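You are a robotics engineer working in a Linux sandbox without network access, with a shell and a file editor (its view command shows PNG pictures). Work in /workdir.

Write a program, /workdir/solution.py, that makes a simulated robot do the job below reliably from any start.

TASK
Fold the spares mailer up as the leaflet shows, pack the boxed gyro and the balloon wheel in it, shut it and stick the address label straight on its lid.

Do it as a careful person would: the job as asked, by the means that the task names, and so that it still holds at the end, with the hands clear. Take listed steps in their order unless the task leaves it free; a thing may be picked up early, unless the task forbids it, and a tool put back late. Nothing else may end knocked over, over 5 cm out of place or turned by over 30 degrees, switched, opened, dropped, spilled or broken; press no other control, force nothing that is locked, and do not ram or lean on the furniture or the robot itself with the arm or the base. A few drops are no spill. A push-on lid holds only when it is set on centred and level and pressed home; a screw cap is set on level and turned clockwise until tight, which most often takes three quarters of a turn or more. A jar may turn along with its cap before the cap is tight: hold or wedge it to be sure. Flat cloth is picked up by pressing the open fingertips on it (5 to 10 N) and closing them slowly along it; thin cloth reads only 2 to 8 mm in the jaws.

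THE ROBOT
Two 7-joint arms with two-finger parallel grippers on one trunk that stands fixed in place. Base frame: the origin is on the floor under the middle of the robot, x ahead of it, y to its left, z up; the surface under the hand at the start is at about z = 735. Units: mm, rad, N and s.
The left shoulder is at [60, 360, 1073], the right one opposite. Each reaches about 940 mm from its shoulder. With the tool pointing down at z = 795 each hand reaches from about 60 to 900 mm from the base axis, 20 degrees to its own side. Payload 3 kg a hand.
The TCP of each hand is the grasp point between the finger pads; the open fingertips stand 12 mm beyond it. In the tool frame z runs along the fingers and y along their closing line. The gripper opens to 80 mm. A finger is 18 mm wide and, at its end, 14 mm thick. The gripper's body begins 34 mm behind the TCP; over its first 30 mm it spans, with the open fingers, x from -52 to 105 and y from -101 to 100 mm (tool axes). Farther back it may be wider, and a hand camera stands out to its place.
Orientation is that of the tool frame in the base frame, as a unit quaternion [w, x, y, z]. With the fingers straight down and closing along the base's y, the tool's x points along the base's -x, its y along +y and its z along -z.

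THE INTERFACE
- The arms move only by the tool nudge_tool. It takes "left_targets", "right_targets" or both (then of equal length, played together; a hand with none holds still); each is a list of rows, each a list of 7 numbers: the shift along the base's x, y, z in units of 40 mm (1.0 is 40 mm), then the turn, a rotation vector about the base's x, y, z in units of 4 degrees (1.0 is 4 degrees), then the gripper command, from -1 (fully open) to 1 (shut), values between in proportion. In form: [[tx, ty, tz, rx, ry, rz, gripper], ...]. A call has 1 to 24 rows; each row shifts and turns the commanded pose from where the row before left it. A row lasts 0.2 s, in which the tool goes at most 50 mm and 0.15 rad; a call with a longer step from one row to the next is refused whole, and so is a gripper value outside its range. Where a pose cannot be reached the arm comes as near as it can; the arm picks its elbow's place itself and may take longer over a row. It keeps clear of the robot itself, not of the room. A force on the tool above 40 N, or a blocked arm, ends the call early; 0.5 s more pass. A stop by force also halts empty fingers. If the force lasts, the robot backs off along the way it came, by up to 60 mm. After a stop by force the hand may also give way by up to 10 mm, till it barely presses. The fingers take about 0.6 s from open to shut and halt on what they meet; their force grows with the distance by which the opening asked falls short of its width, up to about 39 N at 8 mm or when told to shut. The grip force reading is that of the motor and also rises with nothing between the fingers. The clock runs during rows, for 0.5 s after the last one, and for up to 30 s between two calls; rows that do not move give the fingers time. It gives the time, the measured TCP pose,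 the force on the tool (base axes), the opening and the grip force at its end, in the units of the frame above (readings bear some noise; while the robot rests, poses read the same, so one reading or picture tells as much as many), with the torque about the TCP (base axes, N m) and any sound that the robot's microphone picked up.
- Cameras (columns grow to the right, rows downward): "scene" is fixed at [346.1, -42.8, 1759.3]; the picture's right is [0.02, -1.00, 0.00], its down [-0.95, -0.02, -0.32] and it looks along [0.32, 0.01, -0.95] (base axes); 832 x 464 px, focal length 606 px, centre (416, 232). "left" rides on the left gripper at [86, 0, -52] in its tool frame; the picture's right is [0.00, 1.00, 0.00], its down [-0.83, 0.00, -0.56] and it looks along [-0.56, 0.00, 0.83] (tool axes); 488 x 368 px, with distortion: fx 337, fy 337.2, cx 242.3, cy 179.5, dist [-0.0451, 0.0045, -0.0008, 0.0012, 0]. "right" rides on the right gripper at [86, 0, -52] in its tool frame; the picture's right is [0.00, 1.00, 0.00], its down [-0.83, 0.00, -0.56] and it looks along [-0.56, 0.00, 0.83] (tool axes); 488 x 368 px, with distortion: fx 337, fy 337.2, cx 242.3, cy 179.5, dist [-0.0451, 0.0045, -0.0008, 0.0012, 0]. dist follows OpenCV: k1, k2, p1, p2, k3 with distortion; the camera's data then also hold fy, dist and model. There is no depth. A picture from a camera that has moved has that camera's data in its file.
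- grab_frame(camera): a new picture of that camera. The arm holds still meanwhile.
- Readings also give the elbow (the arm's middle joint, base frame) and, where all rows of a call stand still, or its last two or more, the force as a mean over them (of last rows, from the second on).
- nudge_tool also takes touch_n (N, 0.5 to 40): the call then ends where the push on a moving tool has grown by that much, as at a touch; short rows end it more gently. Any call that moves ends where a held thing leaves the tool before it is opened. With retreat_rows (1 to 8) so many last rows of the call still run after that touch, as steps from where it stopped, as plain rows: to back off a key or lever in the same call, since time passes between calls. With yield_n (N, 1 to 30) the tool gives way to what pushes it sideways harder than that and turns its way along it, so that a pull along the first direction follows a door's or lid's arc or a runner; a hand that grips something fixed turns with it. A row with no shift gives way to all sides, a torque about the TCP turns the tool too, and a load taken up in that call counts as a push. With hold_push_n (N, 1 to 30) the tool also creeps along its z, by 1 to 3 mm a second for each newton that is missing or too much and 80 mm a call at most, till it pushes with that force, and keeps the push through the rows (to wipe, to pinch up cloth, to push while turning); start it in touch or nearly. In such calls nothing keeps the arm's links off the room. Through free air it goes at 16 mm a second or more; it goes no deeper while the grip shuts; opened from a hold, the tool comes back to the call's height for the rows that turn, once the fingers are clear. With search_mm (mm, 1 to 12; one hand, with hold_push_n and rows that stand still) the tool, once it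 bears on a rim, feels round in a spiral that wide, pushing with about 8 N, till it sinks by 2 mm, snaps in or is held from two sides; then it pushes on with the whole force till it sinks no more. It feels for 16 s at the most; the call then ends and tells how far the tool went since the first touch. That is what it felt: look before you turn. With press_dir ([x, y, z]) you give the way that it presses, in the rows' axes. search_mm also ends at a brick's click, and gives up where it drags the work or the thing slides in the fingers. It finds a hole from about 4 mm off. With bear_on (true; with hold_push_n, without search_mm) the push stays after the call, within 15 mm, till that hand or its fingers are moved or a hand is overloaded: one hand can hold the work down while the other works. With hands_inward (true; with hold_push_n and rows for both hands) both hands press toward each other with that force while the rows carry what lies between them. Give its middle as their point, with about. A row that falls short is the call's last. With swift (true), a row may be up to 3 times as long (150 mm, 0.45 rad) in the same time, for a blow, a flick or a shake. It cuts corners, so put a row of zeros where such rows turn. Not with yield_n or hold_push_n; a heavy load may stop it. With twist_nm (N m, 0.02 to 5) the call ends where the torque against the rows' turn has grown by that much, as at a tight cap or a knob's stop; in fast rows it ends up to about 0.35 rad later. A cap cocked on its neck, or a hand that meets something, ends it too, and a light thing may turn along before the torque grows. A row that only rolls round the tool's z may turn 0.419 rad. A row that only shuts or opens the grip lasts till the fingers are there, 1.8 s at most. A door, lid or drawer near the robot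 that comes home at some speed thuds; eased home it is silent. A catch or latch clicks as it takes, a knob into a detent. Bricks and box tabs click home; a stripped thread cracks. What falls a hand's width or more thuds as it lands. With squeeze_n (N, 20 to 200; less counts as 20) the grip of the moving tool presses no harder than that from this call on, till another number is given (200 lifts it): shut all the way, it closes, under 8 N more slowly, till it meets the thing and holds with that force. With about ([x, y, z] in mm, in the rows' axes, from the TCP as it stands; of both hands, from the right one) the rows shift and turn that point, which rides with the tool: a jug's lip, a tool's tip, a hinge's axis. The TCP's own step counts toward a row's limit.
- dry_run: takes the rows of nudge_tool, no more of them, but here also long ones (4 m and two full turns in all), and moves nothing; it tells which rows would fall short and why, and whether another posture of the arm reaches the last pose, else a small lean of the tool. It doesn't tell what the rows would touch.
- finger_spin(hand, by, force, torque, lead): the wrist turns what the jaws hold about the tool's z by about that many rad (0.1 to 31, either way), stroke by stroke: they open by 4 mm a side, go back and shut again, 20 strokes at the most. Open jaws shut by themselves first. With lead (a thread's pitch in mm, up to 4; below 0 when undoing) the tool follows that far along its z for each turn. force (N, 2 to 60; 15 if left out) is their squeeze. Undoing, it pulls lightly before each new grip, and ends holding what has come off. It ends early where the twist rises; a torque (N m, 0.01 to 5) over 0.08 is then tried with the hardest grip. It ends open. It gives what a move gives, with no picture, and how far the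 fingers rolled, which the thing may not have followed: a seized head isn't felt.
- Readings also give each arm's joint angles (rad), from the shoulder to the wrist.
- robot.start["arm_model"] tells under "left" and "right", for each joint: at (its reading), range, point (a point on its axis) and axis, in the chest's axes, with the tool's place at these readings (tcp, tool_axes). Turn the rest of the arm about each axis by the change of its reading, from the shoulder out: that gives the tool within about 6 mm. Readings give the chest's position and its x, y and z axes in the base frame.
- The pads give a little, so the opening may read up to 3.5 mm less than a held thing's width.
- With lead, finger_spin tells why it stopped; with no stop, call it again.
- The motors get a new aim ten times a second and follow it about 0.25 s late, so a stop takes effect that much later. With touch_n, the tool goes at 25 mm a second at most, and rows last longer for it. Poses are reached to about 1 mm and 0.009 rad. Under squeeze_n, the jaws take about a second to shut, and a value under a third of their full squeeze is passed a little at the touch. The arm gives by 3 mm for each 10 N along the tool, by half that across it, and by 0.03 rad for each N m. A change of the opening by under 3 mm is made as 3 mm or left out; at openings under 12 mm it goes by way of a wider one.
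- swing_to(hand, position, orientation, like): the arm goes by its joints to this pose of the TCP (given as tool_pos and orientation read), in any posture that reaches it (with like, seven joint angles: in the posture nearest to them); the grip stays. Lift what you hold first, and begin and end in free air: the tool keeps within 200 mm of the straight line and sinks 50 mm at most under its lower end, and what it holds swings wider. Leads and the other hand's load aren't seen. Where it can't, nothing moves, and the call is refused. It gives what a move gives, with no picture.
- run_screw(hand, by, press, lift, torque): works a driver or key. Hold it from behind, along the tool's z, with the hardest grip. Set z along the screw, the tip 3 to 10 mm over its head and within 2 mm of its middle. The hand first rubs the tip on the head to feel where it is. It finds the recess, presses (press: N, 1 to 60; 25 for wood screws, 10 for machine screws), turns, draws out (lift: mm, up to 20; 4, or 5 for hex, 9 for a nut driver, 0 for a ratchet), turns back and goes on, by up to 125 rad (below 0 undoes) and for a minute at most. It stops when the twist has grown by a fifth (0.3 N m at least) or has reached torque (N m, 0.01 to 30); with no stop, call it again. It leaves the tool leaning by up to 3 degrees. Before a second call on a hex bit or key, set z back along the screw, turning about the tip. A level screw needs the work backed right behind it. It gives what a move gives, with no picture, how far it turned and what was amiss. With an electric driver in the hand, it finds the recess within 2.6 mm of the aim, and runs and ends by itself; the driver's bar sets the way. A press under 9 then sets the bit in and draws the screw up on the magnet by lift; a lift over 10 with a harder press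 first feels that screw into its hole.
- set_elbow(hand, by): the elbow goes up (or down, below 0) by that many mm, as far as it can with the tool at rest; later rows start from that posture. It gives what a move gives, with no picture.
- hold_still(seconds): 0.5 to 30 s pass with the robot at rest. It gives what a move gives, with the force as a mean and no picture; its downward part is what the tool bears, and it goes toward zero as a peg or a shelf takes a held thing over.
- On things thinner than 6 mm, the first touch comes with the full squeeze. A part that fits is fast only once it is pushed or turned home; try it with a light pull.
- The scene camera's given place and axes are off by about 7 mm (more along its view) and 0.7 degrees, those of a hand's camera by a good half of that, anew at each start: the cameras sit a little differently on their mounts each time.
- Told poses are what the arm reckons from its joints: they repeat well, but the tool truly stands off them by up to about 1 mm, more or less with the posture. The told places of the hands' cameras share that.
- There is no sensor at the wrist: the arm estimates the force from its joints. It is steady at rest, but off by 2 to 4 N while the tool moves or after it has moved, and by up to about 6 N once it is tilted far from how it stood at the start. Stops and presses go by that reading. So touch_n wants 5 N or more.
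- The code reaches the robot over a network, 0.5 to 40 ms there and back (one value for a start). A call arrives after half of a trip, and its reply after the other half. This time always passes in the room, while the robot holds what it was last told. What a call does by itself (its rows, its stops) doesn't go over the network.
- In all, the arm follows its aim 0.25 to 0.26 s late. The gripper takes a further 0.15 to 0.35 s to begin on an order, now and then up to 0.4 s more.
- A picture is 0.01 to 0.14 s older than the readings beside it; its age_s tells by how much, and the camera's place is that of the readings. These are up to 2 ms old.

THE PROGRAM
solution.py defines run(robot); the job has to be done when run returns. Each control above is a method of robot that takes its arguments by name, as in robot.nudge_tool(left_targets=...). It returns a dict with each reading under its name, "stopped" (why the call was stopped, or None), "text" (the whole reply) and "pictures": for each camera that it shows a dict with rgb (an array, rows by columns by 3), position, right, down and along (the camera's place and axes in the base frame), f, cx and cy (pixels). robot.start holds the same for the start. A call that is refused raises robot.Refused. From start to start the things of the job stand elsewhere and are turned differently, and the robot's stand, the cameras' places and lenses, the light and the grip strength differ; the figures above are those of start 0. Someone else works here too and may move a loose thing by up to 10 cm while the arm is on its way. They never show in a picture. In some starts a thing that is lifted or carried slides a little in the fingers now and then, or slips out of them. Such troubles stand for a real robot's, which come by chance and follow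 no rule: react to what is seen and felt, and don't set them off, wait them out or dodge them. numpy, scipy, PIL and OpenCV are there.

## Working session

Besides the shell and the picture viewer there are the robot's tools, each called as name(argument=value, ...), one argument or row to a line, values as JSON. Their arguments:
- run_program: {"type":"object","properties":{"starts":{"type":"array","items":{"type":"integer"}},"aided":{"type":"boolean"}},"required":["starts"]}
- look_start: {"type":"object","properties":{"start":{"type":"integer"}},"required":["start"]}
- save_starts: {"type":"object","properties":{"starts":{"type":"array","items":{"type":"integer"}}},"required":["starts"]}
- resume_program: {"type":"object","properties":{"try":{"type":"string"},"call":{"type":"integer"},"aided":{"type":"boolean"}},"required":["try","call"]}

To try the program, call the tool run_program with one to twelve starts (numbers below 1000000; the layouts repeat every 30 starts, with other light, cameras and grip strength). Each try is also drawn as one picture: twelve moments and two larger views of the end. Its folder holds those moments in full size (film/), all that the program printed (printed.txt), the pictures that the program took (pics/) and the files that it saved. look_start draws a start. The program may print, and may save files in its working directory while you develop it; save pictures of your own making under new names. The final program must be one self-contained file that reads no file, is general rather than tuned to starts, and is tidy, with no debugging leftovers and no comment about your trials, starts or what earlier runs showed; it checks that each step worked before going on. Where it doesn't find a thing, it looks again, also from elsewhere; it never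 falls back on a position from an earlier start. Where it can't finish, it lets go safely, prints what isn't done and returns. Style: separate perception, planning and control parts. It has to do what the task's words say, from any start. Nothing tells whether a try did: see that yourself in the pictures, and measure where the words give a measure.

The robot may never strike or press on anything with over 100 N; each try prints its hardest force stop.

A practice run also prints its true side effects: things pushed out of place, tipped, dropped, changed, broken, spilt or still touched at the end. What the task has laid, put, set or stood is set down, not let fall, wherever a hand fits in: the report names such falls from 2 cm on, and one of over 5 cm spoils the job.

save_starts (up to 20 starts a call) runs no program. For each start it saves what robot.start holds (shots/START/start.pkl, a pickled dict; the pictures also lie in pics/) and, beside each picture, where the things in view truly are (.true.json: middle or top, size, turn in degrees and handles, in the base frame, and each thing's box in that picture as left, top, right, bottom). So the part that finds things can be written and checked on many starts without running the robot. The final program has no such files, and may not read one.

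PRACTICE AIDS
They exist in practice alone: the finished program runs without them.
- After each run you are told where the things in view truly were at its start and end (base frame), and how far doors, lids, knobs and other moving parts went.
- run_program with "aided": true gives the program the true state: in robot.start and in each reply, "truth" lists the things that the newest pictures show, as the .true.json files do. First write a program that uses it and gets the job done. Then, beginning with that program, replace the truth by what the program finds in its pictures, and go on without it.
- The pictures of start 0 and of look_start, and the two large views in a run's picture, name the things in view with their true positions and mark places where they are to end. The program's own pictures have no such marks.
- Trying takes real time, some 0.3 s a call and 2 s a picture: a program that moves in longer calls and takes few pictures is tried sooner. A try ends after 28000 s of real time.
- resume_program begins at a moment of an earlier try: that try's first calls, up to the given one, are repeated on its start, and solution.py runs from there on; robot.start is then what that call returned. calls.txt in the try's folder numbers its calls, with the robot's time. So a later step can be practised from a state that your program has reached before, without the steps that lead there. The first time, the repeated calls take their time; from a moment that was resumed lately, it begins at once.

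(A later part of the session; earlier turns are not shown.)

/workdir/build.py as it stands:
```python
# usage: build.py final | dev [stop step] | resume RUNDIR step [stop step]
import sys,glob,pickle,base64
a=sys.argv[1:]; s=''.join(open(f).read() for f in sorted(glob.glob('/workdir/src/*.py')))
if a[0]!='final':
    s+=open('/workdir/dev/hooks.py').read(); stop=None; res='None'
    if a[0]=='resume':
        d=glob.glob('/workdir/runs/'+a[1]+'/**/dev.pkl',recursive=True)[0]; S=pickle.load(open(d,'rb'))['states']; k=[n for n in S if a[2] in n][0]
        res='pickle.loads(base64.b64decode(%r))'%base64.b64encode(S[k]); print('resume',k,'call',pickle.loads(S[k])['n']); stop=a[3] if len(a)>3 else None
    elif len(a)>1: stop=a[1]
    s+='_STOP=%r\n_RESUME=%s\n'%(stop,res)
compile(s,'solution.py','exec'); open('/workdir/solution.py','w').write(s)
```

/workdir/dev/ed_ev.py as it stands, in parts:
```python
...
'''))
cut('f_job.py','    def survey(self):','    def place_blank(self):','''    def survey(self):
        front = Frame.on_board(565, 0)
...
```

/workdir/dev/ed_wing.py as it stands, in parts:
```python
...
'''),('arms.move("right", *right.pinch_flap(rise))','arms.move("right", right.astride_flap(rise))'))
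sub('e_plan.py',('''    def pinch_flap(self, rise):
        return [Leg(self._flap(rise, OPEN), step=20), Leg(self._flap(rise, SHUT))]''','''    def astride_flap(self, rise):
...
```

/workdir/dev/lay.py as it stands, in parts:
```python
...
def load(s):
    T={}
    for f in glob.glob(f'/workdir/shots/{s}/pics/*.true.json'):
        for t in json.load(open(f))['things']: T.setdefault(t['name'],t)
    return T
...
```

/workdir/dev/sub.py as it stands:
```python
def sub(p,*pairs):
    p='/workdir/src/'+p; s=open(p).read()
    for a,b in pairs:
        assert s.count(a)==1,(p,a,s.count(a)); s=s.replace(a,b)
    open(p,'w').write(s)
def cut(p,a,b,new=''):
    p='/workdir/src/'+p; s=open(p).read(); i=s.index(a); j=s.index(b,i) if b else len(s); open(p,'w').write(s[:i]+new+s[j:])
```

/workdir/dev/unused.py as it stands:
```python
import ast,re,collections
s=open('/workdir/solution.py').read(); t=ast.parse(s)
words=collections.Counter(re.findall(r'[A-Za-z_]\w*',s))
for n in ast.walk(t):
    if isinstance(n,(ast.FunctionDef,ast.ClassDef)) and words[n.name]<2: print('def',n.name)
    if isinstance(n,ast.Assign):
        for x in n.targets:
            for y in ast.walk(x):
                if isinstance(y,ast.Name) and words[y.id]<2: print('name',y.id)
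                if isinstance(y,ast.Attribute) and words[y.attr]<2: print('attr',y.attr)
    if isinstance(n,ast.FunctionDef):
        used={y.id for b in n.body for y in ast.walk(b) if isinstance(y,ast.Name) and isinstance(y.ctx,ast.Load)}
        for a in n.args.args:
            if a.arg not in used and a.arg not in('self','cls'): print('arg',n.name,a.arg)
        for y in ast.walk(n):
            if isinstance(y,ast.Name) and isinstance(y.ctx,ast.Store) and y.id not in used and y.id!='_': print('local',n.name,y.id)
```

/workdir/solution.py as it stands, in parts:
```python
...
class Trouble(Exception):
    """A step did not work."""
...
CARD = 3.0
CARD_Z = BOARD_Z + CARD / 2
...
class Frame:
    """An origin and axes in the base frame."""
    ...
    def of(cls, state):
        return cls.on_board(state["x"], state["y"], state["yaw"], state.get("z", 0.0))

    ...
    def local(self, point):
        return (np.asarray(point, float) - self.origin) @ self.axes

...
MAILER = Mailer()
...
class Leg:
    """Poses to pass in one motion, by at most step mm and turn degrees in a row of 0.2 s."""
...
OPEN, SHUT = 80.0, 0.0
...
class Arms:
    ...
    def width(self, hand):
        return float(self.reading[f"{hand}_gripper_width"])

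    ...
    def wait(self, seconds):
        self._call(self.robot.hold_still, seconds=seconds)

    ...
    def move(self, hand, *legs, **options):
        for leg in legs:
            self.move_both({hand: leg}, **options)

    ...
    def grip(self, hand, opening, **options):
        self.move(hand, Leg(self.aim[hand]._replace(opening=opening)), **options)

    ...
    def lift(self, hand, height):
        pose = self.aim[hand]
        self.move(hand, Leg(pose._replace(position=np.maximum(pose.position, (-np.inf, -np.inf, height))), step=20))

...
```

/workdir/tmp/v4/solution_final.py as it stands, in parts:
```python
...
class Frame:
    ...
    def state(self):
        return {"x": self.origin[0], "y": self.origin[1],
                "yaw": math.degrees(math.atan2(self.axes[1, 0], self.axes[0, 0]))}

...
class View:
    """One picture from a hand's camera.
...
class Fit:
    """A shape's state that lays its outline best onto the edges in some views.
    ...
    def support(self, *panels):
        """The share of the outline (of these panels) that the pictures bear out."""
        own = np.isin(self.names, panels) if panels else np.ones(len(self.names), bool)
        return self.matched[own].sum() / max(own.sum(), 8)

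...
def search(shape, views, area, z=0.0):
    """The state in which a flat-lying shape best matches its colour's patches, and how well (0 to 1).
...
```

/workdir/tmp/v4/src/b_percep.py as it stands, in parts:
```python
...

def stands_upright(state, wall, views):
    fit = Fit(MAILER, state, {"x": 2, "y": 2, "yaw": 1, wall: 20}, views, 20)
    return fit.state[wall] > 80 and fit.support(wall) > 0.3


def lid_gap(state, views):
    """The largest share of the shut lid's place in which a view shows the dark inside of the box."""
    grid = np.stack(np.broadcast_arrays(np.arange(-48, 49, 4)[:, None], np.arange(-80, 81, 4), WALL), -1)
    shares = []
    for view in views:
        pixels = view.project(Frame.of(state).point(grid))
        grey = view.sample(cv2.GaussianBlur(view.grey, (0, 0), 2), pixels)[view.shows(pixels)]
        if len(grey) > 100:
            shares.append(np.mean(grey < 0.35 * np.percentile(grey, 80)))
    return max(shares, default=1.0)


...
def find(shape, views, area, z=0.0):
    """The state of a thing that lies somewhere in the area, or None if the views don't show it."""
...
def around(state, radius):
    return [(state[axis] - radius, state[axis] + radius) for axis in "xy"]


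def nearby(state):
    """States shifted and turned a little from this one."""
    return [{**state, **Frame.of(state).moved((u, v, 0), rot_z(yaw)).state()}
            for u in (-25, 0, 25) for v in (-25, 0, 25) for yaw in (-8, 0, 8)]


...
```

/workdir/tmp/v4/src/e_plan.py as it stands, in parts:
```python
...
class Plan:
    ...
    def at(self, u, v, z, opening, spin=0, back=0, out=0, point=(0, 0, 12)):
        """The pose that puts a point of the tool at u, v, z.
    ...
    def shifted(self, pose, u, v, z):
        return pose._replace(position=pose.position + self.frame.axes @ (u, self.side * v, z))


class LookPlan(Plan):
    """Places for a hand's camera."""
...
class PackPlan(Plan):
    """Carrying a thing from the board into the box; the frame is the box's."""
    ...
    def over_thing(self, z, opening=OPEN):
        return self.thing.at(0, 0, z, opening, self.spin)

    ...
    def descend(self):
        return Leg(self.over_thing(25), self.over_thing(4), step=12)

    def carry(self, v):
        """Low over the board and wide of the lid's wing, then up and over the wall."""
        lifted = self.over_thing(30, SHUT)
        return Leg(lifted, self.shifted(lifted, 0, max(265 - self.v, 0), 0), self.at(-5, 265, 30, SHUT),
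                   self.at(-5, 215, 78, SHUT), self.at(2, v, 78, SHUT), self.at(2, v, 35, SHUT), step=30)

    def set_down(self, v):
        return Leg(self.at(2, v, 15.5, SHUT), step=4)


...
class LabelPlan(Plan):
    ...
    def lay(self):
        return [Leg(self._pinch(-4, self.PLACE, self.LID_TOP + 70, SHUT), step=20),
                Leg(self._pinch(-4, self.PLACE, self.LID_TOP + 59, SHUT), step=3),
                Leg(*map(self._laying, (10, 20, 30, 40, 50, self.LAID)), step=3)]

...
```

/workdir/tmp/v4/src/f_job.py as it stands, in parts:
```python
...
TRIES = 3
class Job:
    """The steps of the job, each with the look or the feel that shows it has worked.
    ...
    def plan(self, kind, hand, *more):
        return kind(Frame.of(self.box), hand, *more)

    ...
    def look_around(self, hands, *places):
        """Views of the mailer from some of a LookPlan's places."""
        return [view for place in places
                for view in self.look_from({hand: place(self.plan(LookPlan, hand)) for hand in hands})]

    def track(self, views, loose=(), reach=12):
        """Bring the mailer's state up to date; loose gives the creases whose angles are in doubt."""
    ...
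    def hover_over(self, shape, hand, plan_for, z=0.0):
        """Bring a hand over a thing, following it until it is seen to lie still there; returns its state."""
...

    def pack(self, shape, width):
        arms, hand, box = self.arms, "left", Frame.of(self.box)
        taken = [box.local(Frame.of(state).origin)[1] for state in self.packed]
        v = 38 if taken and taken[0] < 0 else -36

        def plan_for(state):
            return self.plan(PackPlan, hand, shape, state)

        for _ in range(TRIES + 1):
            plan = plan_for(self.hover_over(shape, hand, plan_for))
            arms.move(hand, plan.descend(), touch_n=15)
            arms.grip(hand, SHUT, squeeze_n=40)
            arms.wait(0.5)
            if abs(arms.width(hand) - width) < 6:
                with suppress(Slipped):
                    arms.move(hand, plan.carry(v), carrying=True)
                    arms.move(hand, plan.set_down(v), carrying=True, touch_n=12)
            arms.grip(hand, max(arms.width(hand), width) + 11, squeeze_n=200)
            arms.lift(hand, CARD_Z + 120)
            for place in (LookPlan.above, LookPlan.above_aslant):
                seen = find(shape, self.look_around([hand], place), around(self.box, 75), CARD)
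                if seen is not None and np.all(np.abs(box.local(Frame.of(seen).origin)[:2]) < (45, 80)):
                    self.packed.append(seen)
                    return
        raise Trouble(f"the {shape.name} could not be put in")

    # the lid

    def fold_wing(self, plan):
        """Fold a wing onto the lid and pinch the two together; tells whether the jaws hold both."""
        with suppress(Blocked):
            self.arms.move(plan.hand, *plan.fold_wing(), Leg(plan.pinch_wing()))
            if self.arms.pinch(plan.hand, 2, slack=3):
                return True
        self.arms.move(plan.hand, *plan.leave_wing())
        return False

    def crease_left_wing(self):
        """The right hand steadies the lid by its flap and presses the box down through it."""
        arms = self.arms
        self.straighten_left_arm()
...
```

View /workdir/tmp/m.png

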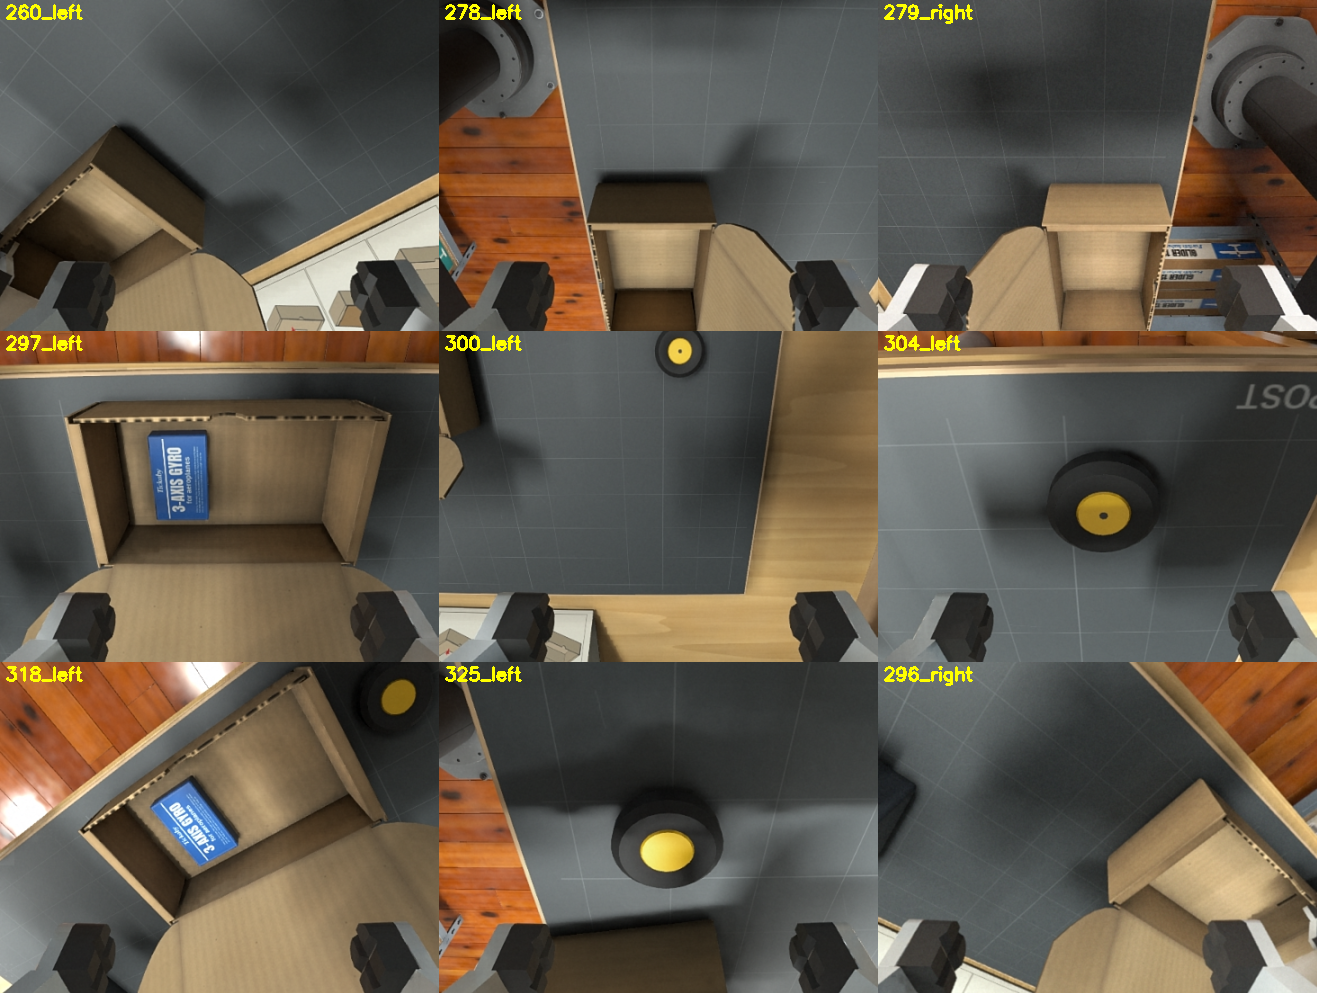

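```bash
cd /workdir; cat > tmp/chk.py <<'EOF'
import sys,json,glob,cv2,numpy as np,importlib.util
sp=importlib.util.spec_from_file_location('s','/workdir/tmp/v4/solution_final.py'); S=importlib.util.module_from_spec(sp); sp.loader.exec_module(S)
d='/workdir/runs/098_start150/pics/'
mounts={c:np.zeros(len(S.Fit.MOUNT_SPREAD)) for c in S.HANDS}
def view(f):
    j=json.load(open(f[:-4]+'.json')); j['rgb']=cv2.imread(f)[...,::-1].copy(); return S.View(f.split('_')[-1][:-4],j,mounts)
fs=[f for f in sorted(glob.glob(d+'*.png')) if '/000' not in f]; print([f[-13:-4] for f in fs])
V=[view(f) for f in fs[:8]]
box,_=S.search(S.MAILER,V[:2],S.WORK_AREA); fit=S.Fit(S.MAILER,box,{"x":20,"y":20,"yaw":5},V,20,S.HANDS); print(fit.state,fit.support())
for f in fs[-3:]:
  for dx,dy in ((0,0),(-1,1),(1,-1),(-2,-2),(2,2)):
    st=dict(fit.state); st.update({'x':586.5+dx,'y':-8+dy,'yaw':0.5,'front':90,'back':90,'lid':-24,'left back ear':-28,**{'right '+p:90 for p in S.SIDE_PANELS}})
    w='right outer'; v=[view(f)]
    g=S.Fit(S.MAILER,st,{"x":2,"y":2,"yaw":1,w:20},v,20); print(f[-13:-4],dx,dy,'%.1f'%g.state[w],'sup wall %.2f all %.2f'%(g.support(w),g.support()))
EOF
timeout 100 python3 tmp/chk.py; p=runs/098_start150/pics; python3 dev/mont.py tmp/m.png 3 1 $(ls $p/*right.png | tail -3); grep -n "def support" -A12 src/b_percep.py
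```

```text
['/003_left', '004_right', '/008_left', '009_right', '/012_left', '013_right', '/017_left', '018_right', '/023_left', '024_right', '/033_left', '034_right', '/057_left', '058_right', '/080_left', '081_right', '111_right', '114_right', '141_right', '176_right', '235_right', '296_right']
{'x': np.float64(618.6069939763267), 'y': np.float64(-7.172373160664263), 'z': 0.0, 'yaw': np.float64(0.48797709656031607)} 0.7231588287488908
176_right 0 0 80.3 sup wall 0.14 all 0.56
176_right -1 1 79.0 sup wall 0.11 all 0.56
176_right 1 -1 81.4 sup wall 0.14 all 0.58
176_right -2 -2 89.4 sup wall 1.00 all 0.99
176_right 2 2 77.9 sup wall 0.11 all 0.56
235_right 0 0 80.3 sup wall 0.11 all 0.56
235_right -1 1 79.1 sup wall 0.11 all 0.55
235_right 1 -1 81.3 sup wall 0.11 all 0.56
235_right -2 -2 82.3 sup wall 0.14 all 0.58
235_right 2 2 78.1 sup wall 0.11 all 0.55
296_right 0 0 79.6 sup wall 0.11 all 0.55
296_right -1 1 79.1 sup wall 0.11 all 0.56
296_right 1 -1 80.7 sup wall 0.14 all 0.57
296_right -2 -2 89.3 sup wall 1.00 all 1.00
296_right 2 2 78.0 sup wall 0.11 all 0.56
169:    def support(self, *panels):
170-        """The share of the outline (of these panels) that the pictures bear out."""
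171-        own = np.isin(self.names, panels) if panels else np.ones(len(self.names), bool)
172-        return self.matched[own].sum() / max(own.sum(), 8)
173-
174-    def _values(self):
175-        mounts = [self.views[0].mounts[name] for name in self.cameras]
176-        return np.concatenate([[self.state.get(key, 0.0) for key in self.free]] + mounts)
177-
178-    def _assign(self, values):
179-        self.state.update(zip(self.free, values))
180-        for name, mount in zip(self.cameras, values[len(self.free):].reshape(-1, len(self.MOUNT_SPREAD))):
181-            self.views[0].mounts[name] = mount.copy()
```

View /workdir/tmp/m.png

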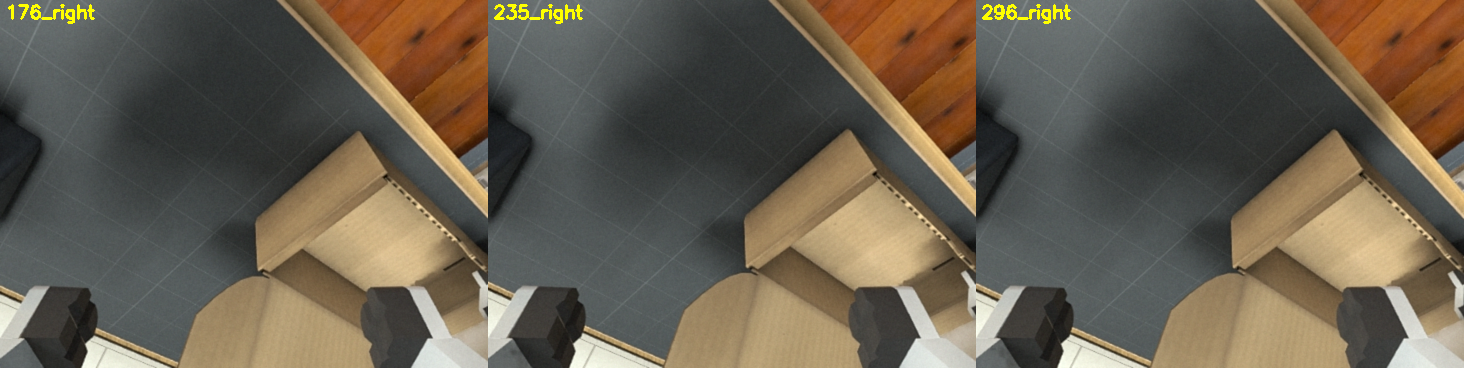

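```bash
cd /workdir/dev && python3 - <<'EOF'
from sub import *
cut('b_percep.py','def stands_upright(','def lid_gap(','''def stands_upright(state, wall, views):
    """One view can mistake a shift of the box for a lean of its wall, so the fit starts from several places."""
    guesses = [{**state, "x": state["x"] + dx, "y": state["y"] + dy} for dx in (0, -3, 3) for dy in (0, -3, 3)]
    fits = (Fit(MAILER, guess, {"x": 2, "y": 2, "yaw": 1, wall: 20}, views, 20) for guess in guesses)
    return any(fit.state[wall] > 80 and fit.support(wall) > 0.3 for fit in fits)


''')
cut('e_plan.py','''    def carry(self, v):
        """Low over''','    def set_down(self, v):','''    def draw_aside(self):
        """Low over the board and wide of the lid's wing."""
        lifted = self.over_thing(30, SHUT)
        return Leg(lifted, self.shifted(lifted, 0, max(265 - self.v, 0), 0), self.at(-5, 265, 30, SHUT), step=30)

    def over_wall(self, v):
        return Leg(self.at(-5, 215, 78, SHUT), self.at(2, v, 78, SHUT), self.at(2, v, 35, SHUT), step=30)

    def put_back(self):
        return [Leg(self.at(-5, 215, 78, SHUT), *reversed(self.draw_aside().poses), step=20),
                Leg(self.over_thing(5, SHUT), step=4)]

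''')
cut('f_job.py','    def pack(self, shape, width):','    # the lid','''    def pack(self, shape, width):
        arms, hand = self.arms, "left"
        taken = [self.in_box(state)[1] for state in self.packed]
        v = 38 if taken and taken[0] < 0 else -36

        def plan_for(state):
            return self.plan(PackPlan, hand, shape, state)

        for attempt in range(TRIES + 1):
            state = self.hover_over(shape, hand, plan_for)
            arms.move(hand, plan_for(state).descend(), touch_n=15)
            arms.grip(hand, SHUT, squeeze_n=40)
            arms.wait(0.5)
            if abs(arms.width(hand) - width) < 6:
                with suppress(Slipped):
                    arms.move(hand, plan_for(state).draw_aside(), carrying=True)
                    if attempt or self.in_box(state)[1] < 200:
                        self.track_nudged_tray()
                    self.carry_in(plan_for(state), v)
            arms.grip(hand, max(arms.width(hand), width) + 11, squeeze_n=200)
            arms.lift(hand, CARD_Z + 120)
            for place in (LookPlan.above, LookPlan.above_aslant):
                seen = find(shape, self.look_around([hand], place), around(self.box, 75), CARD)
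                if seen is not None and np.all(np.abs(self.in_box(seen)[:2]) < (45, 80)):
                    self.packed.append(seen)
                    return
        raise Trouble(f"the {shape.name} could not be put in")

    def in_box(self, state):
        return Frame.of(self.box).local(Frame.of(state).origin)

    def track_nudged_tray(self):
        """A thing that fell, or a pick close beside it, may have moved the light tray."""
        views = self.look_around(["right"], LookPlan.corner, LookPlan.beside)
        fits = [Fit(MAILER, guess, {"x": 8, "y": 8, "yaw": 3}, views, 20) for guess in (self.box, *nearby(self.box))]
        self.box = max(fits, key=Fit.support).state
        self.track(views, {"lid": 5})

    def carry_in(self, plan, v):
        """Set what the hand holds down in the tray or, if the way is blocked, back where it lay."""
        try:
            self.arms.move(plan.hand, plan.over_wall(v), carrying=True)
        except Blocked:
            self.arms.lift(plan.hand, CARD_Z + 90)
            self.arms.move(plan.hand, *plan.put_back(), carrying=True)
        else:
            self.arms.move(plan.hand, plan.set_down(v), carrying=True, touch_n=12)

''')
EOF
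cd ..; grep -n "def nearby" -A8 src/b_percep.py; python3 build.py final; python3 dev/unused.py; awk 'length>120' solution.py | wc -l
cat > tmp/chk2.py <<'EOF'
import sys,json,glob,cv2,time,numpy as np,importlib.util
sp=importlib.util.spec_from_file_location('s','/workdir/solution.py'); S=importlib.util.module_from_spec(sp); sp.loader.exec_module(S)
def load(run):
    mounts={c:np.zeros(len(S.Fit.MOUNT_SPREAD)) for c in S.HANDS}
    def view(f):
        j=json.load(open(f[:-4]+'.json')); j['rgb']=cv2.imread(f)[...,::-1].copy(); return S.View(f.split('_')[-1][:-4],j,mounts)
    fs=[f for f in sorted(glob.glob(f'/workdir/runs/{run}/pics/*.png')) if '/000' not in f]
    V=[view(f) for f in fs[:8]]; box,_=S.search(S.MAILER,V[:2],S.WORK_AREA)
    return S.Fit(S.MAILER,box,{"x":20,"y":20,"yaw":5},V,20,S.HANDS).state,fs,view
if sys.argv[1]=='a':
    st,fs,view=load('098_start150')
    for f in fs[-3:]+[fs[-4]]:
        print(f[-13:-4],[S.stands_upright({**st,'x':586.5+dx,'y':-8+dy,'yaw':0.5,'front':90,'back':90,'lid':-24,'left back ear':-28,**{'right '+p:90 for p in S.SIDE_PANELS}},'right outer',[view(f)]) for dx,dy in ((0,0),(-1,1),(1,-1))])
else:
    st,fs,view=load('098_start162'); V=[view(f) for f in fs if f.endswith(('275_right.png','279_right.png'))]
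    st.update({'x':526,'y':-70,'yaw':1,'front':90,'back':90,'lid':-24,**{h+' '+p:90 for p in S.SIDE_PANELS for h in S.HANDS}})
    J=S.Job.__new__(S.Job); J.look_around=lambda *a:V
    for dx,dy,dw in ((0,0,0),(13,12,-10),(-13,12,10),(0,25,-15),(20,-10,8)):
        J.box={**st,'x':st['x']+dx,'y':st['y']+dy,'yaw':st['yaw']+dw}; t=time.time(); J.track_nudged_tray(); print(dx,dy,dw,'->',[round(float(J.box[k]),1) for k in ('x','y','yaw','lid')],'%.1fs'%(time.time()-t))
    P=S.PackPlan(S.Frame.of(J.box),'left',S.WHEEL,{'x':500,'y':70,'yaw':0}); print([[np.round(p.position).tolist() for p in l.poses] for l in P.put_back()]); print(J.in_box({'x':500,'y':70,'z':0,'yaw':0}))
EOF
(timeout 80 python3 tmp/chk2.py a > tmp/a.txt 2>&1 &  timeout 80 python3 tmp/chk2.py b > tmp/b.txt 2>&1; wait); cat tmp/a.txt tmp/b.txt
```

```text
289:def nearby(state):
290-    """States shifted and turned a little from this one."""
291-    return [{**state, **Frame.of(state).moved((u, v, 0), rot_z(yaw)).state()}
292-            for u in (-25, 0, 25) for v in (-25, 0, 25) for yaw in (-8, 0, 8)]
293-
294-
295-def apart(one, other):
296-    return math.hypot(one["x"] - other["x"], one["y"] - other["y"])
def run
0
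176_right [True, True, True]
235_right [True, False, True]
296_right [True, True, True]
141_right [False, False, False]
```

```bash
cd /workdir/dev && python3 - <<'EOF'
from sub import *
sub('b_percep.py',('''    guesses = [{**state, "x": state["x"] + dx, "y": state["y"] + dy} for dx in (0, -3, 3) for dy in (0, -3, 3)]
''','''    shifts = (0, -2.5, 2.5, -5, 5)
    guesses = [{**state, "x": state["x"] + dx, "y": state["y"] + dy} for dx in shifts for dy in shifts]
'''))
EOF
cd ..; python3 build.py final; nproc; sed -i 's/for dx,dy,dw in ((0,0,0),(13,12,-10),(-13,12,10),(0,25,-15),(20,-10,8)):/for dx,dy,dw in ((13,12,-10),(-5,20,12)):/; s/for f in fs\[-3:\]+\[fs\[-4\]\]:/for f in fs[-3:-1]:/' tmp/chk2.py
export OMP_NUM_THREADS=1 OPENBLAS_NUM_THREADS=1; (timeout 70 python3 -u tmp/chk2.py a > tmp/a.txt 2>&1 &  timeout 70 python3 -u tmp/chk2.py b > tmp/b.txt 2>&1; wait); cat tmp/a.txt tmp/b.txt
```

```text
2
176_right [True, True, True]
235_right [True, True, True]
13 12 -10 -> [523.2, -69.0, 0.3, -21.6] 15.1s
-5 20 12 -> [523.2, -69.0, 0.3, -21.6] 15.2s
[[[517.0, 146.0, 838.0], [517.0, 196.0, 790.0], [499.0, 196.0, 790.0], [500.0, 70.0, 790.0]], [[500.0, 70.0, 766.0]]]
[-22.43605517 139.13074686   0.        ]
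```

```bash
cd /workdir; python3 build.py final; python3 dev/unused.py; awk 'length>120' solution.py | wc -l; mkdir -p tmp/v5; cp solution.py tmp/v5/solution_final.py; cp -r src tmp/v5/
```

```text
def run
0
```

run_program(
  starts=[180,192,232,154,155,156,158,159,161,164,167,175],
)

```text
start 180: the program ran to its end; ended at 669 s after 402 calls; force stops 0; side effects: none; picture: runs/099_start180/film.png
truly, at the start (base frame, mm): spares mailer middle [619.0, -6.0, 748.0], turned -90.0 degrees; boxed gyro middle [763.0, 316.0, 755.0], turned 56.0 degrees; spares mailer inside top [623.0, -6.0, 750.0], turned -90.0 degrees; balloon wheel middle [590.0, 272.0, 755.0], turned -167.0 degrees; address label middle [707.0, -350.0, 822.0], turned -90.0 degrees; spares mailer left inner wall middle [617.0, 186.0, 748.0], turned to -0.0 degrees (shut 90.0, open 0.0); spares mailer left wall top middle [617.0, 154.0, 748.0], turned to -0.0 degrees (shut 90.0, open 0.0); spares mailer right inner wall middle [620.0, -198.0, 748.0], turned to -0.0 degrees (shut 90.0, open 0.0); spares mailer left outer wall middle [618.0, 121.0, 748.0], turned to 0.0 degrees (shut 90.0, open 0.0); spares mailer right front ear middle [535.0, -126.0, 748.0], turned to -0.0 degrees (shut 90.0, open 0.0); spares mailer right wall top middle [620.0, -166.0, 748.0], turned to -0.0 degrees (shut 90.0, open 0.0); spares mailer right outer wall middle [620.0, -134.0, 748.0], turned to 0.0 degrees (shut 90.0, open 0.0); spares mailer left back ear middle [702.0, 114.0, 748.0], turned to 0.0 degrees (shut 90.0, open 0.0); spares mailer left front ear middle [533.0, 113.0, 748.0], turned to -0.0 degrees (shut 90.0, open 0.0); spares mailer right back ear middle [704.0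, -125.0, 748.0], turned to 0.0 degrees (shut 90.0, open 0.0); spares mailer left lid wing middle [788.0, 104.0, 748.0], turned to 0.0 degrees (shut 90.0, open 0.0)
truly, at the end (base frame, mm): address label middle [584.0, -16.0, 806.0], turned -88.0 degrees; spares mailer left wall top middle [579.0, 96.0, 807.0], turned to 89.4 degrees (shut 90.0, open 0.0); spares mailer right wall top middle [586.0, -94.0, 807.0], turned to 88.8 degrees (shut 90.0, open 0.0); spares mailer left lid wing middle [580.0, 83.0, 783.0], turned to 103.3 degrees (shut 90.0, open 0.0); spares mailer left outer wall middle [579.0, 99.0, 778.0], turned to 89.5 degrees (shut 90.0, open 0.0); spares mailer right lid wing middle [586.0, -82.0, 783.0], turned to 101.6 degrees (shut 90.0, open 0.0); spares mailer left inner wall middle [579.0, 92.0, 778.0], turned to 89.9 degrees (shut 90.0, open 0.0); spares mailer right outer wall middle [586.0, -98.0, 778.0], turned to 89.5 degrees (shut 90.0, open 0.0); spares mailer right inner wall middle [586.0, -91.0, 778.0], turned to 90.5 degrees (shut 90.0, open 0.0); spares mailer lid middle [583.0, 1.0, 804.0], turned to 91.5 degrees (shut 90.0, open 0.0); spares mailer back wall middle [638.0, 3.0, 778.0], turned to 90.9 degrees (shut 90.0, open 0.0); spares mailer front wall middle [526.0, -1.0, 777.0], turned to 89.4 degrees (shut 90.0, open 0.0); spares mailer tuck flap middle [529.0, -1.0, 776.0], turned to 88.0 degrees (shut 90.0, open 0.0); black project board middle [702.0, -5.0, 741.0], turned -90.0 degrees; label feeder middle [750.0, -350.0, 784.0], turned -90.0 degrees
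truly, parts that move: spares mailer left inner wall turns from 90 (shut) to 0 (open) degrees: -0 at the start, -0 to 125.5 on the way, 89.9 at the end; spares mailer left wall top turns from 90 (shut) to 0 (open) degrees: -0 at the start, -0.1 to 91.2 on the way, 89.4 at the end; spares mailer right inner wall turns from 90 (shut) to 0 (open) degrees: -0 at the start, -0 to 133.6 on the way, 90.5 at the end; spares mailer left outer wall turns from 90 (shut) to 0 (open) degrees: 0 at the start, 0 to 90.6 on the way, 89.5 at the end; spares mailer right front ear turns from 90 (shut) to 0 (open) degrees: -0 at the start, -0 to 166.4 on the way, 89.5 at the end; spares mailer right wall top turns from 90 (shut) to 0 (open) degrees: -0 at the start, -0.1 to 91.1 on the way, 88.8 at the end; spares mailer right outer wall turns from 90 (shut) to 0 (open) degrees: 0 at the start, -0.1 to 90.6 on the way, 89.5 at the end; spares mailer left back ear turns from 90 (shut) to 0 (open) degrees: 0 at the start, -59 to 159.4 on the way, 89.5 at the end
The mailer is packed, shut and labelled.

start 192: the program ran to its end; ended at 688 s after 418 calls; force stops 0; side effects: none; picture: runs/099_start192/film.png
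truly, at the start (base frame, mm): spares mailer middle [561.0, -74.0, 748.0], turned -90.0 degrees; boxed gyro middle [698.0, 294.0, 755.0], turned -172.0 degrees; spares mailer inside top [565.0, -74.0, 750.0], turned -90.0 degrees; balloon wheel middle [502.0, 265.0, 755.0], turned 32.0 degrees; address label middle [649.0, -418.0, 822.0], turned -90.0 degrees; spares mailer left inner wall middle [559.0, 118.0, 748.0], turned to -0.0 degrees (shut 90.0, open 0.0); spares mailer left wall top middle [559.0, 86.0, 748.0], turned to -0.0 degrees (shut 90.0, open 0.0); spares mailer left outer wall middle [560.0, 54.0, 748.0], turned to 0.0 degrees (shut 90.0, open 0.0); spares mailer left back ear middle [644.0, 46.0, 748.0], turned to 0.0 degrees (shut 90.0, open 0.0); spares mailer left front ear middle [476.0, 45.0, 748.0], turned to -0.0 degrees (shut 90.0, open 0.0); spares mailer right wall top middle [562.0, -234.0, 748.0], turned to -0.0 degrees (shut 90.0, open 0.0); spares mailer right outer wall middle [562.0, -201.0, 748.0], turned to 0.0 degrees (shut 90.0, open 0.0); spares mailer right inner wall middle [562.0, -266.0, 748.0], turned to -0.0 degrees (shut 90.0, open 0.0); spares mailer right front ear middle [477.0, -194.0, 748.0], turned to -0.0 degrees (shut 90.0, open 0.0); spares mailer right back ear middle [646.0, -193.0, 748.0], turned to 0.0 degrees (shut 90.0, open 0.0); spares mailer left lid wing middle [730.0, 36.0, 748.0], turned to 0.0 degrees (shut 90.0, open 0.0)
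truly, at the end (base frame, mm): address label middle [527.0, -86.0, 806.0], turned -89.0 degrees; spares mailer right wall top middle [529.0, -160.0, 807.0], turned to 88.1 degrees (shut 90.0, open 0.0); spares mailer left wall top middle [526.0, 31.0, 807.0], turned to 89.2 degrees (shut 90.0, open 0.0); spares mailer right lid wing middle [529.0, -147.0, 783.0], turned to 101.5 degrees (shut 90.0, open 0.0); spares mailer left lid wing middle [527.0, 18.0, 783.0], turned to 103.3 degrees (shut 90.0, open 0.0); spares mailer right outer wall middle [529.0, -163.0, 778.0], turned to 89.5 degrees (shut 90.0, open 0.0); spares mailer left outer wall middle [526.0, 34.0, 778.0], turned to 89.5 degrees (shut 90.0, open 0.0); spares mailer right inner wall middle [529.0, -156.0, 778.0], turned to 91.1 degrees (shut 90.0, open 0.0); spares mailer left inner wall middle [526.0, 27.0, 778.0], turned to 90.1 degrees (shut 90.0, open 0.0); spares mailer lid middle [528.0, -65.0, 804.0], turned to 91.5 degrees (shut 90.0, open 0.0); spares mailer front wall middle [471.0, -66.0, 777.0], turned to 89.4 degrees (shut 90.0, open 0.0); spares mailer tuck flap middle [474.0, -65.0, 776.0], turned to 88.0 degrees (shut 90.0, open 0.0); spares mailer back wall middle [583.0, -64.0, 778.0], turned to 90.9 degrees (shut 90.0, open 0.0); black project board middle [644.0, -74.0, 741.0], turned -90.0 degrees; label feeder middle [688.0, -418.0, 784.0], turned -90.0 degrees
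truly, parts that move: spares mailer left inner wall turns from 90 (shut) to 0 (open) degrees: -0 at the start, -0 to 110 on the way, 90.1 at the end; spares mailer left wall top turns from 90 (shut) to 0 (open) degrees: -0 at the start, -0.1 to 98.7 on the way, 89.2 at the end; spares mailer left outer wall turns from 90 (shut) to 0 (open) degrees: 0 at the start, 0 to 90.5 on the way, 89.5 at the end; spares mailer left back ear turns from 90 (shut) to 0 (open) degrees: 0 at the start, -59 to 158.8 on the way, 89.5 at the end; spares mailer left front ear turns from 90 (shut) to 0 (open) degrees: -0 at the start, -0 to 164.1 on the way, 89.7 at the end; spares mailer right wall top turns from 90 (shut) to 0 (open) degrees: -0 at the start, -0.1 to 90.7 on the way, 88.1 at the end; spares mailer right outer wall turns from 90 (shut) to 0 (open) degrees: 0 at the start, 0 to 90.6 on the way, 89.5 at the end; spares mailer right inner wall turns from 90 (shut) to 0 (open) degrees: -0 at the start, -0 to 136.4 on the way, 91.1 at the end
The mailer is packed, shut and labelled.

start 232: the program ran to its end; ended at 758 s after 452 calls; force stops 0; side effects: none; picture: runs/099_start232/film.png
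truly, at the start (base frame, mm): spares mailer middle [576.0, -51.0, 748.0], turned -94.0 degrees; boxed gyro middle [706.0, 244.0, 755.0], turned -164.0 degrees; spares mailer inside top [580.0, -51.0, 750.0], turned -94.0 degrees; balloon wheel middle [593.0, 257.0, 755.0], turned -117.0 degrees; address label middle [652.0, -355.0, 822.0], turned -89.0 degrees; spares mailer right wall top middle [565.0, -210.0, 748.0], turned to -0.0 degrees (shut 90.0, open 0.0); spares mailer right outer wall middle [567.0, -178.0, 748.0], turned to 0.0 degrees (shut 90.0, open 0.0); spares mailer right inner wall middle [563.0, -242.0, 748.0], turned to -0.0 degrees (shut 90.0, open 0.0); spares mailer left inner wall middle [589.0, 141.0, 748.0], turned to -0.0 degrees (shut 90.0, open 0.0); spares mailer right back ear middle [652.0, -176.0, 748.0], turned to 0.0 degrees (shut 90.0, open 0.0); spares mailer right front ear middle [484.0, -164.0, 748.0], turned to -0.0 degrees (shut 90.0, open 0.0); spares mailer left wall top middle [587.0, 109.0, 748.0], turned to -0.0 degrees (shut 90.0, open 0.0); label feeder middle [690.0, -354.0, 784.0], turned -89.0 degrees; spares mailer left outer wall middle [584.0, 77.0, 748.0], turned to 0.0 degrees (shut 90.0, open 0.0); spares mailer back wall middle [661.0, -56.0, 748.0], turned to -0.0 degrees (shut 90.0, open 0.0); spares mailer front wall middle [491.0, -45.0, 748.0], turned to 0.0 degrees (shut 90.0, open 0.0)
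truly, at the end (base frame, mm): address label middle [522.0, -32.0, 806.0], turned -87.0 degrees; spares mailer right wall top middle [525.0, -105.0, 807.0], turned to 88.2 degrees (shut 90.0, open 0.0); spares mailer left wall top middle [514.0, 85.0, 807.0], turned to 88.8 degrees (shut 90.0, open 0.0); spares mailer right lid wing middle [525.0, -93.0, 783.0], turned to 101.4 degrees (shut 90.0, open 0.0); spares mailer left lid wing middle [515.0, 72.0, 783.0], turned to 103.1 degrees (shut 90.0, open 0.0); spares mailer right outer wall middle [526.0, -108.0, 778.0], turned to 89.5 degrees (shut 90.0, open 0.0); spares mailer left outer wall middle [514.0, 88.0, 778.0], turned to 89.5 degrees (shut 90.0, open 0.0); spares mailer right inner wall middle [525.0, -101.0, 778.0], turned to 91.1 degrees (shut 90.0, open 0.0); spares mailer left inner wall middle [514.0, 81.0, 778.0], turned to 90.5 degrees (shut 90.0, open 0.0); spares mailer lid middle [520.0, -10.0, 804.0], turned to 91.5 degrees (shut 90.0, open 0.0); spares mailer back wall middle [576.0, -7.0, 778.0], turned to 90.9 degrees (shut 90.0, open 0.0); spares mailer tuck flap middle [466.0, -13.0, 776.0], turned to 88.0 degrees (shut 90.0, open 0.0); spares mailer front wall middle [463.0, -13.0, 777.0], turned to 89.4 degrees (shut 90.0, open 0.0); black project board middle [645.0, -10.0, 741.0], turned -89.0 degrees; label feeder middle [690.0, -354.0, 784.0], turned -89.0 degrees
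truly, parts that move: spares mailer right wall top turns from 90 (shut) to 0 (open) degrees: -0 at the start, -0.1 to 91.1 on the way, 88.2 at the end; spares mailer right outer wall turns from 90 (shut) to 0 (open) degrees: 0 at the start, -0.4 to 90.6 on the way, 89.5 at the end; spares mailer right inner wall turns from 90 (shut) to 0 (open) degrees: -0 at the start, -0 to 133.9 on the way, 91.1 at the end; spares mailer left inner wall turns from 90 (shut) to 0 (open) degrees: -0 at the start, -0 to 111.7 on the way, 90.5 at the end; spares mailer right back ear turns from 90 (shut) to 0 (open) degrees: 0 at the start, -27.2 to 159.8 on the way, 89.5 at the end; spares mailer right front ear turns from 90 (shut) to 0 (open) degrees: -0 at the start, -0 to 159.6 on the way, 89.5 at the end; spares mailer left wall top turns from 90 (shut) to 0 (open) degrees: -0 at the start, -0.1 to 98.8 on the way, 88.8 at the end; spares mailer left outer wall turns from 90 (shut) to 0 (open) degrees: 0 at the start, 0 to 90.5 on the way, 89.5 at the end
The mailer is packed, shut and labelled.

start 154: the program ran to its end; ended at 554 s after 316 calls; force stops 0; side effects: balloon wheel was let fall 3 cm into its place; picture: runs/099_start154/film.png
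truly, at the start (base frame, mm): spares mailer middle [572.0, -120.0, 748.0], turned -90.0 degrees; boxed gyro middle [691.0, 137.0, 755.0], turned -103.0 degrees; spares mailer inside top [576.0, -120.0, 750.0], turned -90.0 degrees; balloon wheel middle [607.0, 246.0, 755.0], turned -101.0 degrees; address label middle [658.0, -465.0, 822.0], turned -90.0 degrees; spares mailer left inner wall middle [572.0, 72.0, 748.0], turned to -0.0 degrees (shut 90.0, open 0.0); spares mailer left wall top middle [572.0, 40.0, 748.0], turned to -0.0 degrees (shut 90.0, open 0.0); spares mailer left outer wall middle [572.0, 8.0, 748.0], turned to 0.0 degrees (shut 90.0, open 0.0); spares mailer left back ear middle [656.0, 0.0, 748.0], turned to 0.0 degrees (shut 90.0, open 0.0); spares mailer left front ear middle [488.0, 0.0, 748.0], turned to -0.0 degrees (shut 90.0, open 0.0); spares mailer left lid wing middle [742.0, -12.0, 748.0], turned to 0.0 degrees (shut 90.0, open 0.0); spares mailer right outer wall middle [572.0, -248.0, 748.0], turned to 0.0 degrees (shut 90.0, open 0.0); spares mailer right wall top middle [572.0, -280.0, 748.0], turned to -0.0 degrees (shut 90.0, open 0.0); spares mailer right front ear middle [488.0, -240.0, 748.0], turned to -0.0 degrees (shut 90.0, open 0.0); spares mailer right inner wall middle [572.0, -312.0, 748.0], turned to -0.0 degrees (shut 90.0, open 0.0); spares mailer right back ear middle [656.0, -240.0, 748.0], turned to 0.0 degrees (shut 90.0, open 0.0)
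truly, at the end (base frame, mm): spares mailer middle [555.0, -143.0, 802.0], turned -70.0 degrees; balloon wheel middle [536.0, 152.0, 755.0], turned -166.0 degrees; spares mailer right front ear middle [603.0, -227.0, 840.0], turned to 89.5 degrees (shut 90.0, open 0.0); spares mailer right outer wall middle [614.0, -227.0, 811.0], turned to 89.5 degrees (shut 90.0, open 0.0); spares mailer front wall middle [565.0, -140.0, 864.0], turned to 90.6 degrees (shut 90.0, open 0.0); spares mailer right wall top middle [639.0, -215.0, 819.0], turned to 89.9 degrees (shut 90.0, open 0.0); spares mailer left outer wall middle [548.0, -41.0, 811.0], turned to 89.5 degrees (shut 90.0, open 0.0); spares mailer left lid wing middle [639.0, 1.0, 759.0], turned to -1.5 degrees (shut 90.0, open 0.0); spares mailer right lid wing middle [711.0, -203.0, 760.0], turned to 0.0 degrees (shut 90.0, open 0.0); spares mailer back wall middle [597.0, -128.0, 757.0], turned to 90.3 degrees (shut 90.0, open 0.0); black project board middle [655.0, -120.0, 741.0], turned -90.0 degrees; spares mailer lid middle [674.0, -101.0, 760.0], turned to -23.5 degrees (shut 90.0, open 0.0); spares mailer tuck flap middle [749.0, -74.0, 751.0], turned to -0.2 degrees (shut 90.0, open 0.0)
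truly, parts that move: spares mailer left inner wall turns from 90 (shut) to 0 (open) degrees: -0 at the start, -0 to 111.1 on the way, 89.7 at the end; spares mailer left wall top turns from 90 (shut) to 0 (open) degrees: -0 at the start, -0.1 to 90.1 on the way, 89.6 at the end; spares mailer left outer wall turns from 90 (shut) to 0 (open) degrees: 0 at the start, 0 to 90.5 on the way, 89.5 at the end; spares mailer left back ear turns from 90 (shut) to 0 (open) degrees: 0 at the start, -58.7 to 157.5 on the way, 89.5 at the end; spares mailer left front ear turns from 90 (shut) to 0 (open) degrees: -0 at the start, -0 to 166.3 on the way, 89.6 at the end; spares mailer left lid wing turns from 90 (shut) to 0 (open) degrees: 0 at the start, -1.5 to 1.5 on the way, -1.5 at the end; spares mailer right outer wall turns from 90 (shut) to 0 (open) degrees: 0 at the start, 0 to 90.6 on the way, 89.5 at the end; spares mailer right wall top turns from 90 (shut) to 0 (open) degrees: -0 at the start, -0.1 to 91.2 on the way, 89.9 at the end
Stopped while packing the wheel: the mailer is not where or how it should be.
Not done: packing the wheel, creasing the left wing, creasing the right wing, bending the tuck flap, shutting the lid, peeling the label, sticking the label on

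start 155: the program ran to its end; ended at 652 s after 401 calls; force stops 0; side effects: none; picture: runs/099_start155/film.png
truly, at the start (base frame, mm): spares mailer middle [569.0, 26.0, 748.0], turned -90.0 degrees; boxed gyro middle [691.0, 300.0, 755.0], turned 54.0 degrees; spares mailer inside top [573.0, 26.0, 750.0], turned -90.0 degrees; balloon wheel middle [541.0, 395.0, 755.0], turned -177.0 degrees; address label middle [653.0, -319.0, 822.0], turned -90.0 degrees; spares mailer right inner wall middle [568.0, -165.0, 748.0], turned to -0.0 degrees (shut 90.0, open 0.0); label feeder middle [691.0, -319.0, 784.0], turned -90.0 degrees; spares mailer right wall top middle [568.0, -133.0, 748.0], turned to -0.0 degrees (shut 90.0, open 0.0); spares mailer right outer wall middle [568.0, -101.0, 748.0], turned to 0.0 degrees (shut 90.0, open 0.0); spares mailer right back ear middle [652.0, -94.0, 748.0], turned to 0.0 degrees (shut 90.0, open 0.0); spares mailer right front ear middle [484.0, -93.0, 748.0], turned to -0.0 degrees (shut 90.0, open 0.0); spares mailer left inner wall middle [570.0, 218.0, 748.0], turned to -0.0 degrees (shut 90.0, open 0.0); spares mailer right lid wing middle [739.0, -83.0, 748.0], turned to 0.0 degrees (shut 90.0, open 0.0); spares mailer left wall top middle [569.0, 186.0, 748.0], turned to -0.0 degrees (shut 90.0, open 0.0); spares mailer left outer wall middle [569.0, 154.0, 748.0], turned to 0.0 degrees (shut 90.0, open 0.0); spares mailer back wall middle [654.0, 26.0, 748.0], turned to -0.0 degrees (shut 90.0, open 0.0)
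truly, at the end (base frame, mm): address label middle [541.0, 17.0, 806.0], turned -88.0 degrees; spares mailer left wall top middle [535.0, 130.0, 807.0], turned to 88.5 degrees (shut 90.0, open 0.0); spares mailer right wall top middle [542.0, -61.0, 807.0], turned to 88.8 degrees (shut 90.0, open 0.0); spares mailer left lid wing middle [536.0, 117.0, 783.0], turned to 103.3 degrees (shut 90.0, open 0.0); spares mailer right lid wing middle [543.0, -48.0, 783.0], turned to 101.4 degrees (shut 90.0, open 0.0); spares mailer left outer wall middle [535.0, 133.0, 778.0], turned to 89.5 degrees (shut 90.0, open 0.0); spares mailer right outer wall middle [543.0, -64.0, 778.0], turned to 89.5 degrees (shut 90.0, open 0.0); spares mailer left inner wall middle [535.0, 126.0, 778.0], turned to 90.7 degrees (shut 90.0, open 0.0); spares mailer right inner wall middle [542.0, -57.0, 778.0], turned to 90.5 degrees (shut 90.0, open 0.0); spares mailer lid middle [539.0, 35.0, 804.0], turned to 91.5 degrees (shut 90.0, open 0.0); spares mailer back wall middle [595.0, 37.0, 778.0], turned to 90.9 degrees (shut 90.0, open 0.0); spares mailer tuck flap middle [485.0, 33.0, 776.0], turned to 88.0 degrees (shut 90.0, open 0.0); spares mailer front wall middle [482.0, 32.0, 777.0], turned to 89.3 degrees (shut 90.0, open 0.0); black project board middle [652.0, 26.0, 741.0], turned -90.0 degrees; label feeder middle [696.0, -318.0, 784.0], turned -91.0 degrees
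truly, parts that move: spares mailer right inner wall turns from 90 (shut) to 0 (open) degrees: -0 at the start, -0 to 109.7 on the way, 90.5 at the end; spares mailer right wall top turns from 90 (shut) to 0 (open) degrees: -0 at the start, -0.1 to 98.8 on the way, 88.8 at the end; spares mailer right outer wall turns from 90 (shut) to 0 (open) degrees: 0 at the start, -0.1 to 90.5 on the way, 89.5 at the end; spares mailer right back ear turns from 90 (shut) to 0 (open) degrees: 0 at the start, -33 to 161.6 on the way, 89.5 at the end; spares mailer right front ear turns from 90 (shut) to 0 (open) degrees: -0 at the start, -0 to 163.5 on the way, 89.5 at the end; spares mailer left inner wall turns from 90 (shut) to 0 (open) degrees: -0 at the start, -0 to 111 on the way, 90.7 at the end; spares mailer right lid wing turns from 90 (shut) to 0 (open) degrees: 0 at the start, 0 to 172 on the way, 101.4 at the end; spares mailer left wall top turns from 90 (shut) to 0 (open) degrees: -0 at the start, -0 to 98.3 on the way, 88.5 at the end
The mailer is packed, shut and labelled.

start 156: the program ran to its end; ended at 709 s after 435 calls; force stops 0; side effects: none; picture: runs/099_start156/film.png
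truly, at the start (base frame, mm): spares mailer middle [572.0, -120.0, 748.0], turned -90.0 degrees; boxed gyro middle [692.0, 196.0, 755.0], turned 37.0 degrees; spares mailer inside top [576.0, -120.0, 750.0], turned -90.0 degrees; balloon wheel middle [517.0, 231.0, 755.0], turned -177.0 degrees; address label middle [658.0, -465.0, 822.0], turned -90.0 degrees; spares mailer right inner wall middle [572.0, -312.0, 748.0], turned to -0.0 degrees (shut 90.0, open 0.0); spares mailer right wall top middle [572.0, -280.0, 748.0], turned to -0.0 degrees (shut 90.0, open 0.0); spares mailer right outer wall middle [572.0, -248.0, 748.0], turned to 0.0 degrees (shut 90.0, open 0.0); spares mailer right back ear middle [656.0, -240.0, 748.0], turned to 0.0 degrees (shut 90.0, open 0.0); label feeder middle [696.0, -465.0, 784.0], turned -90.0 degrees; spares mailer right lid wing middle [742.0, -228.0, 748.0], turned to 0.0 degrees (shut 90.0, open 0.0); spares mailer left inner wall middle [572.0, 72.0, 748.0], turned to -0.0 degrees (shut 90.0, open 0.0); spares mailer back wall middle [658.0, -120.0, 748.0], turned to -0.0 degrees (shut 90.0, open 0.0); black project board middle [655.0, -120.0, 741.0], turned -90.0 degrees; spares mailer left wall top middle [572.0, 40.0, 748.0], turned to -0.0 degrees (shut 90.0, open 0.0); spares mailer lid middle [741.0, -120.0, 748.0], turned to 0.0 degrees (shut 90.0, open 0.0)
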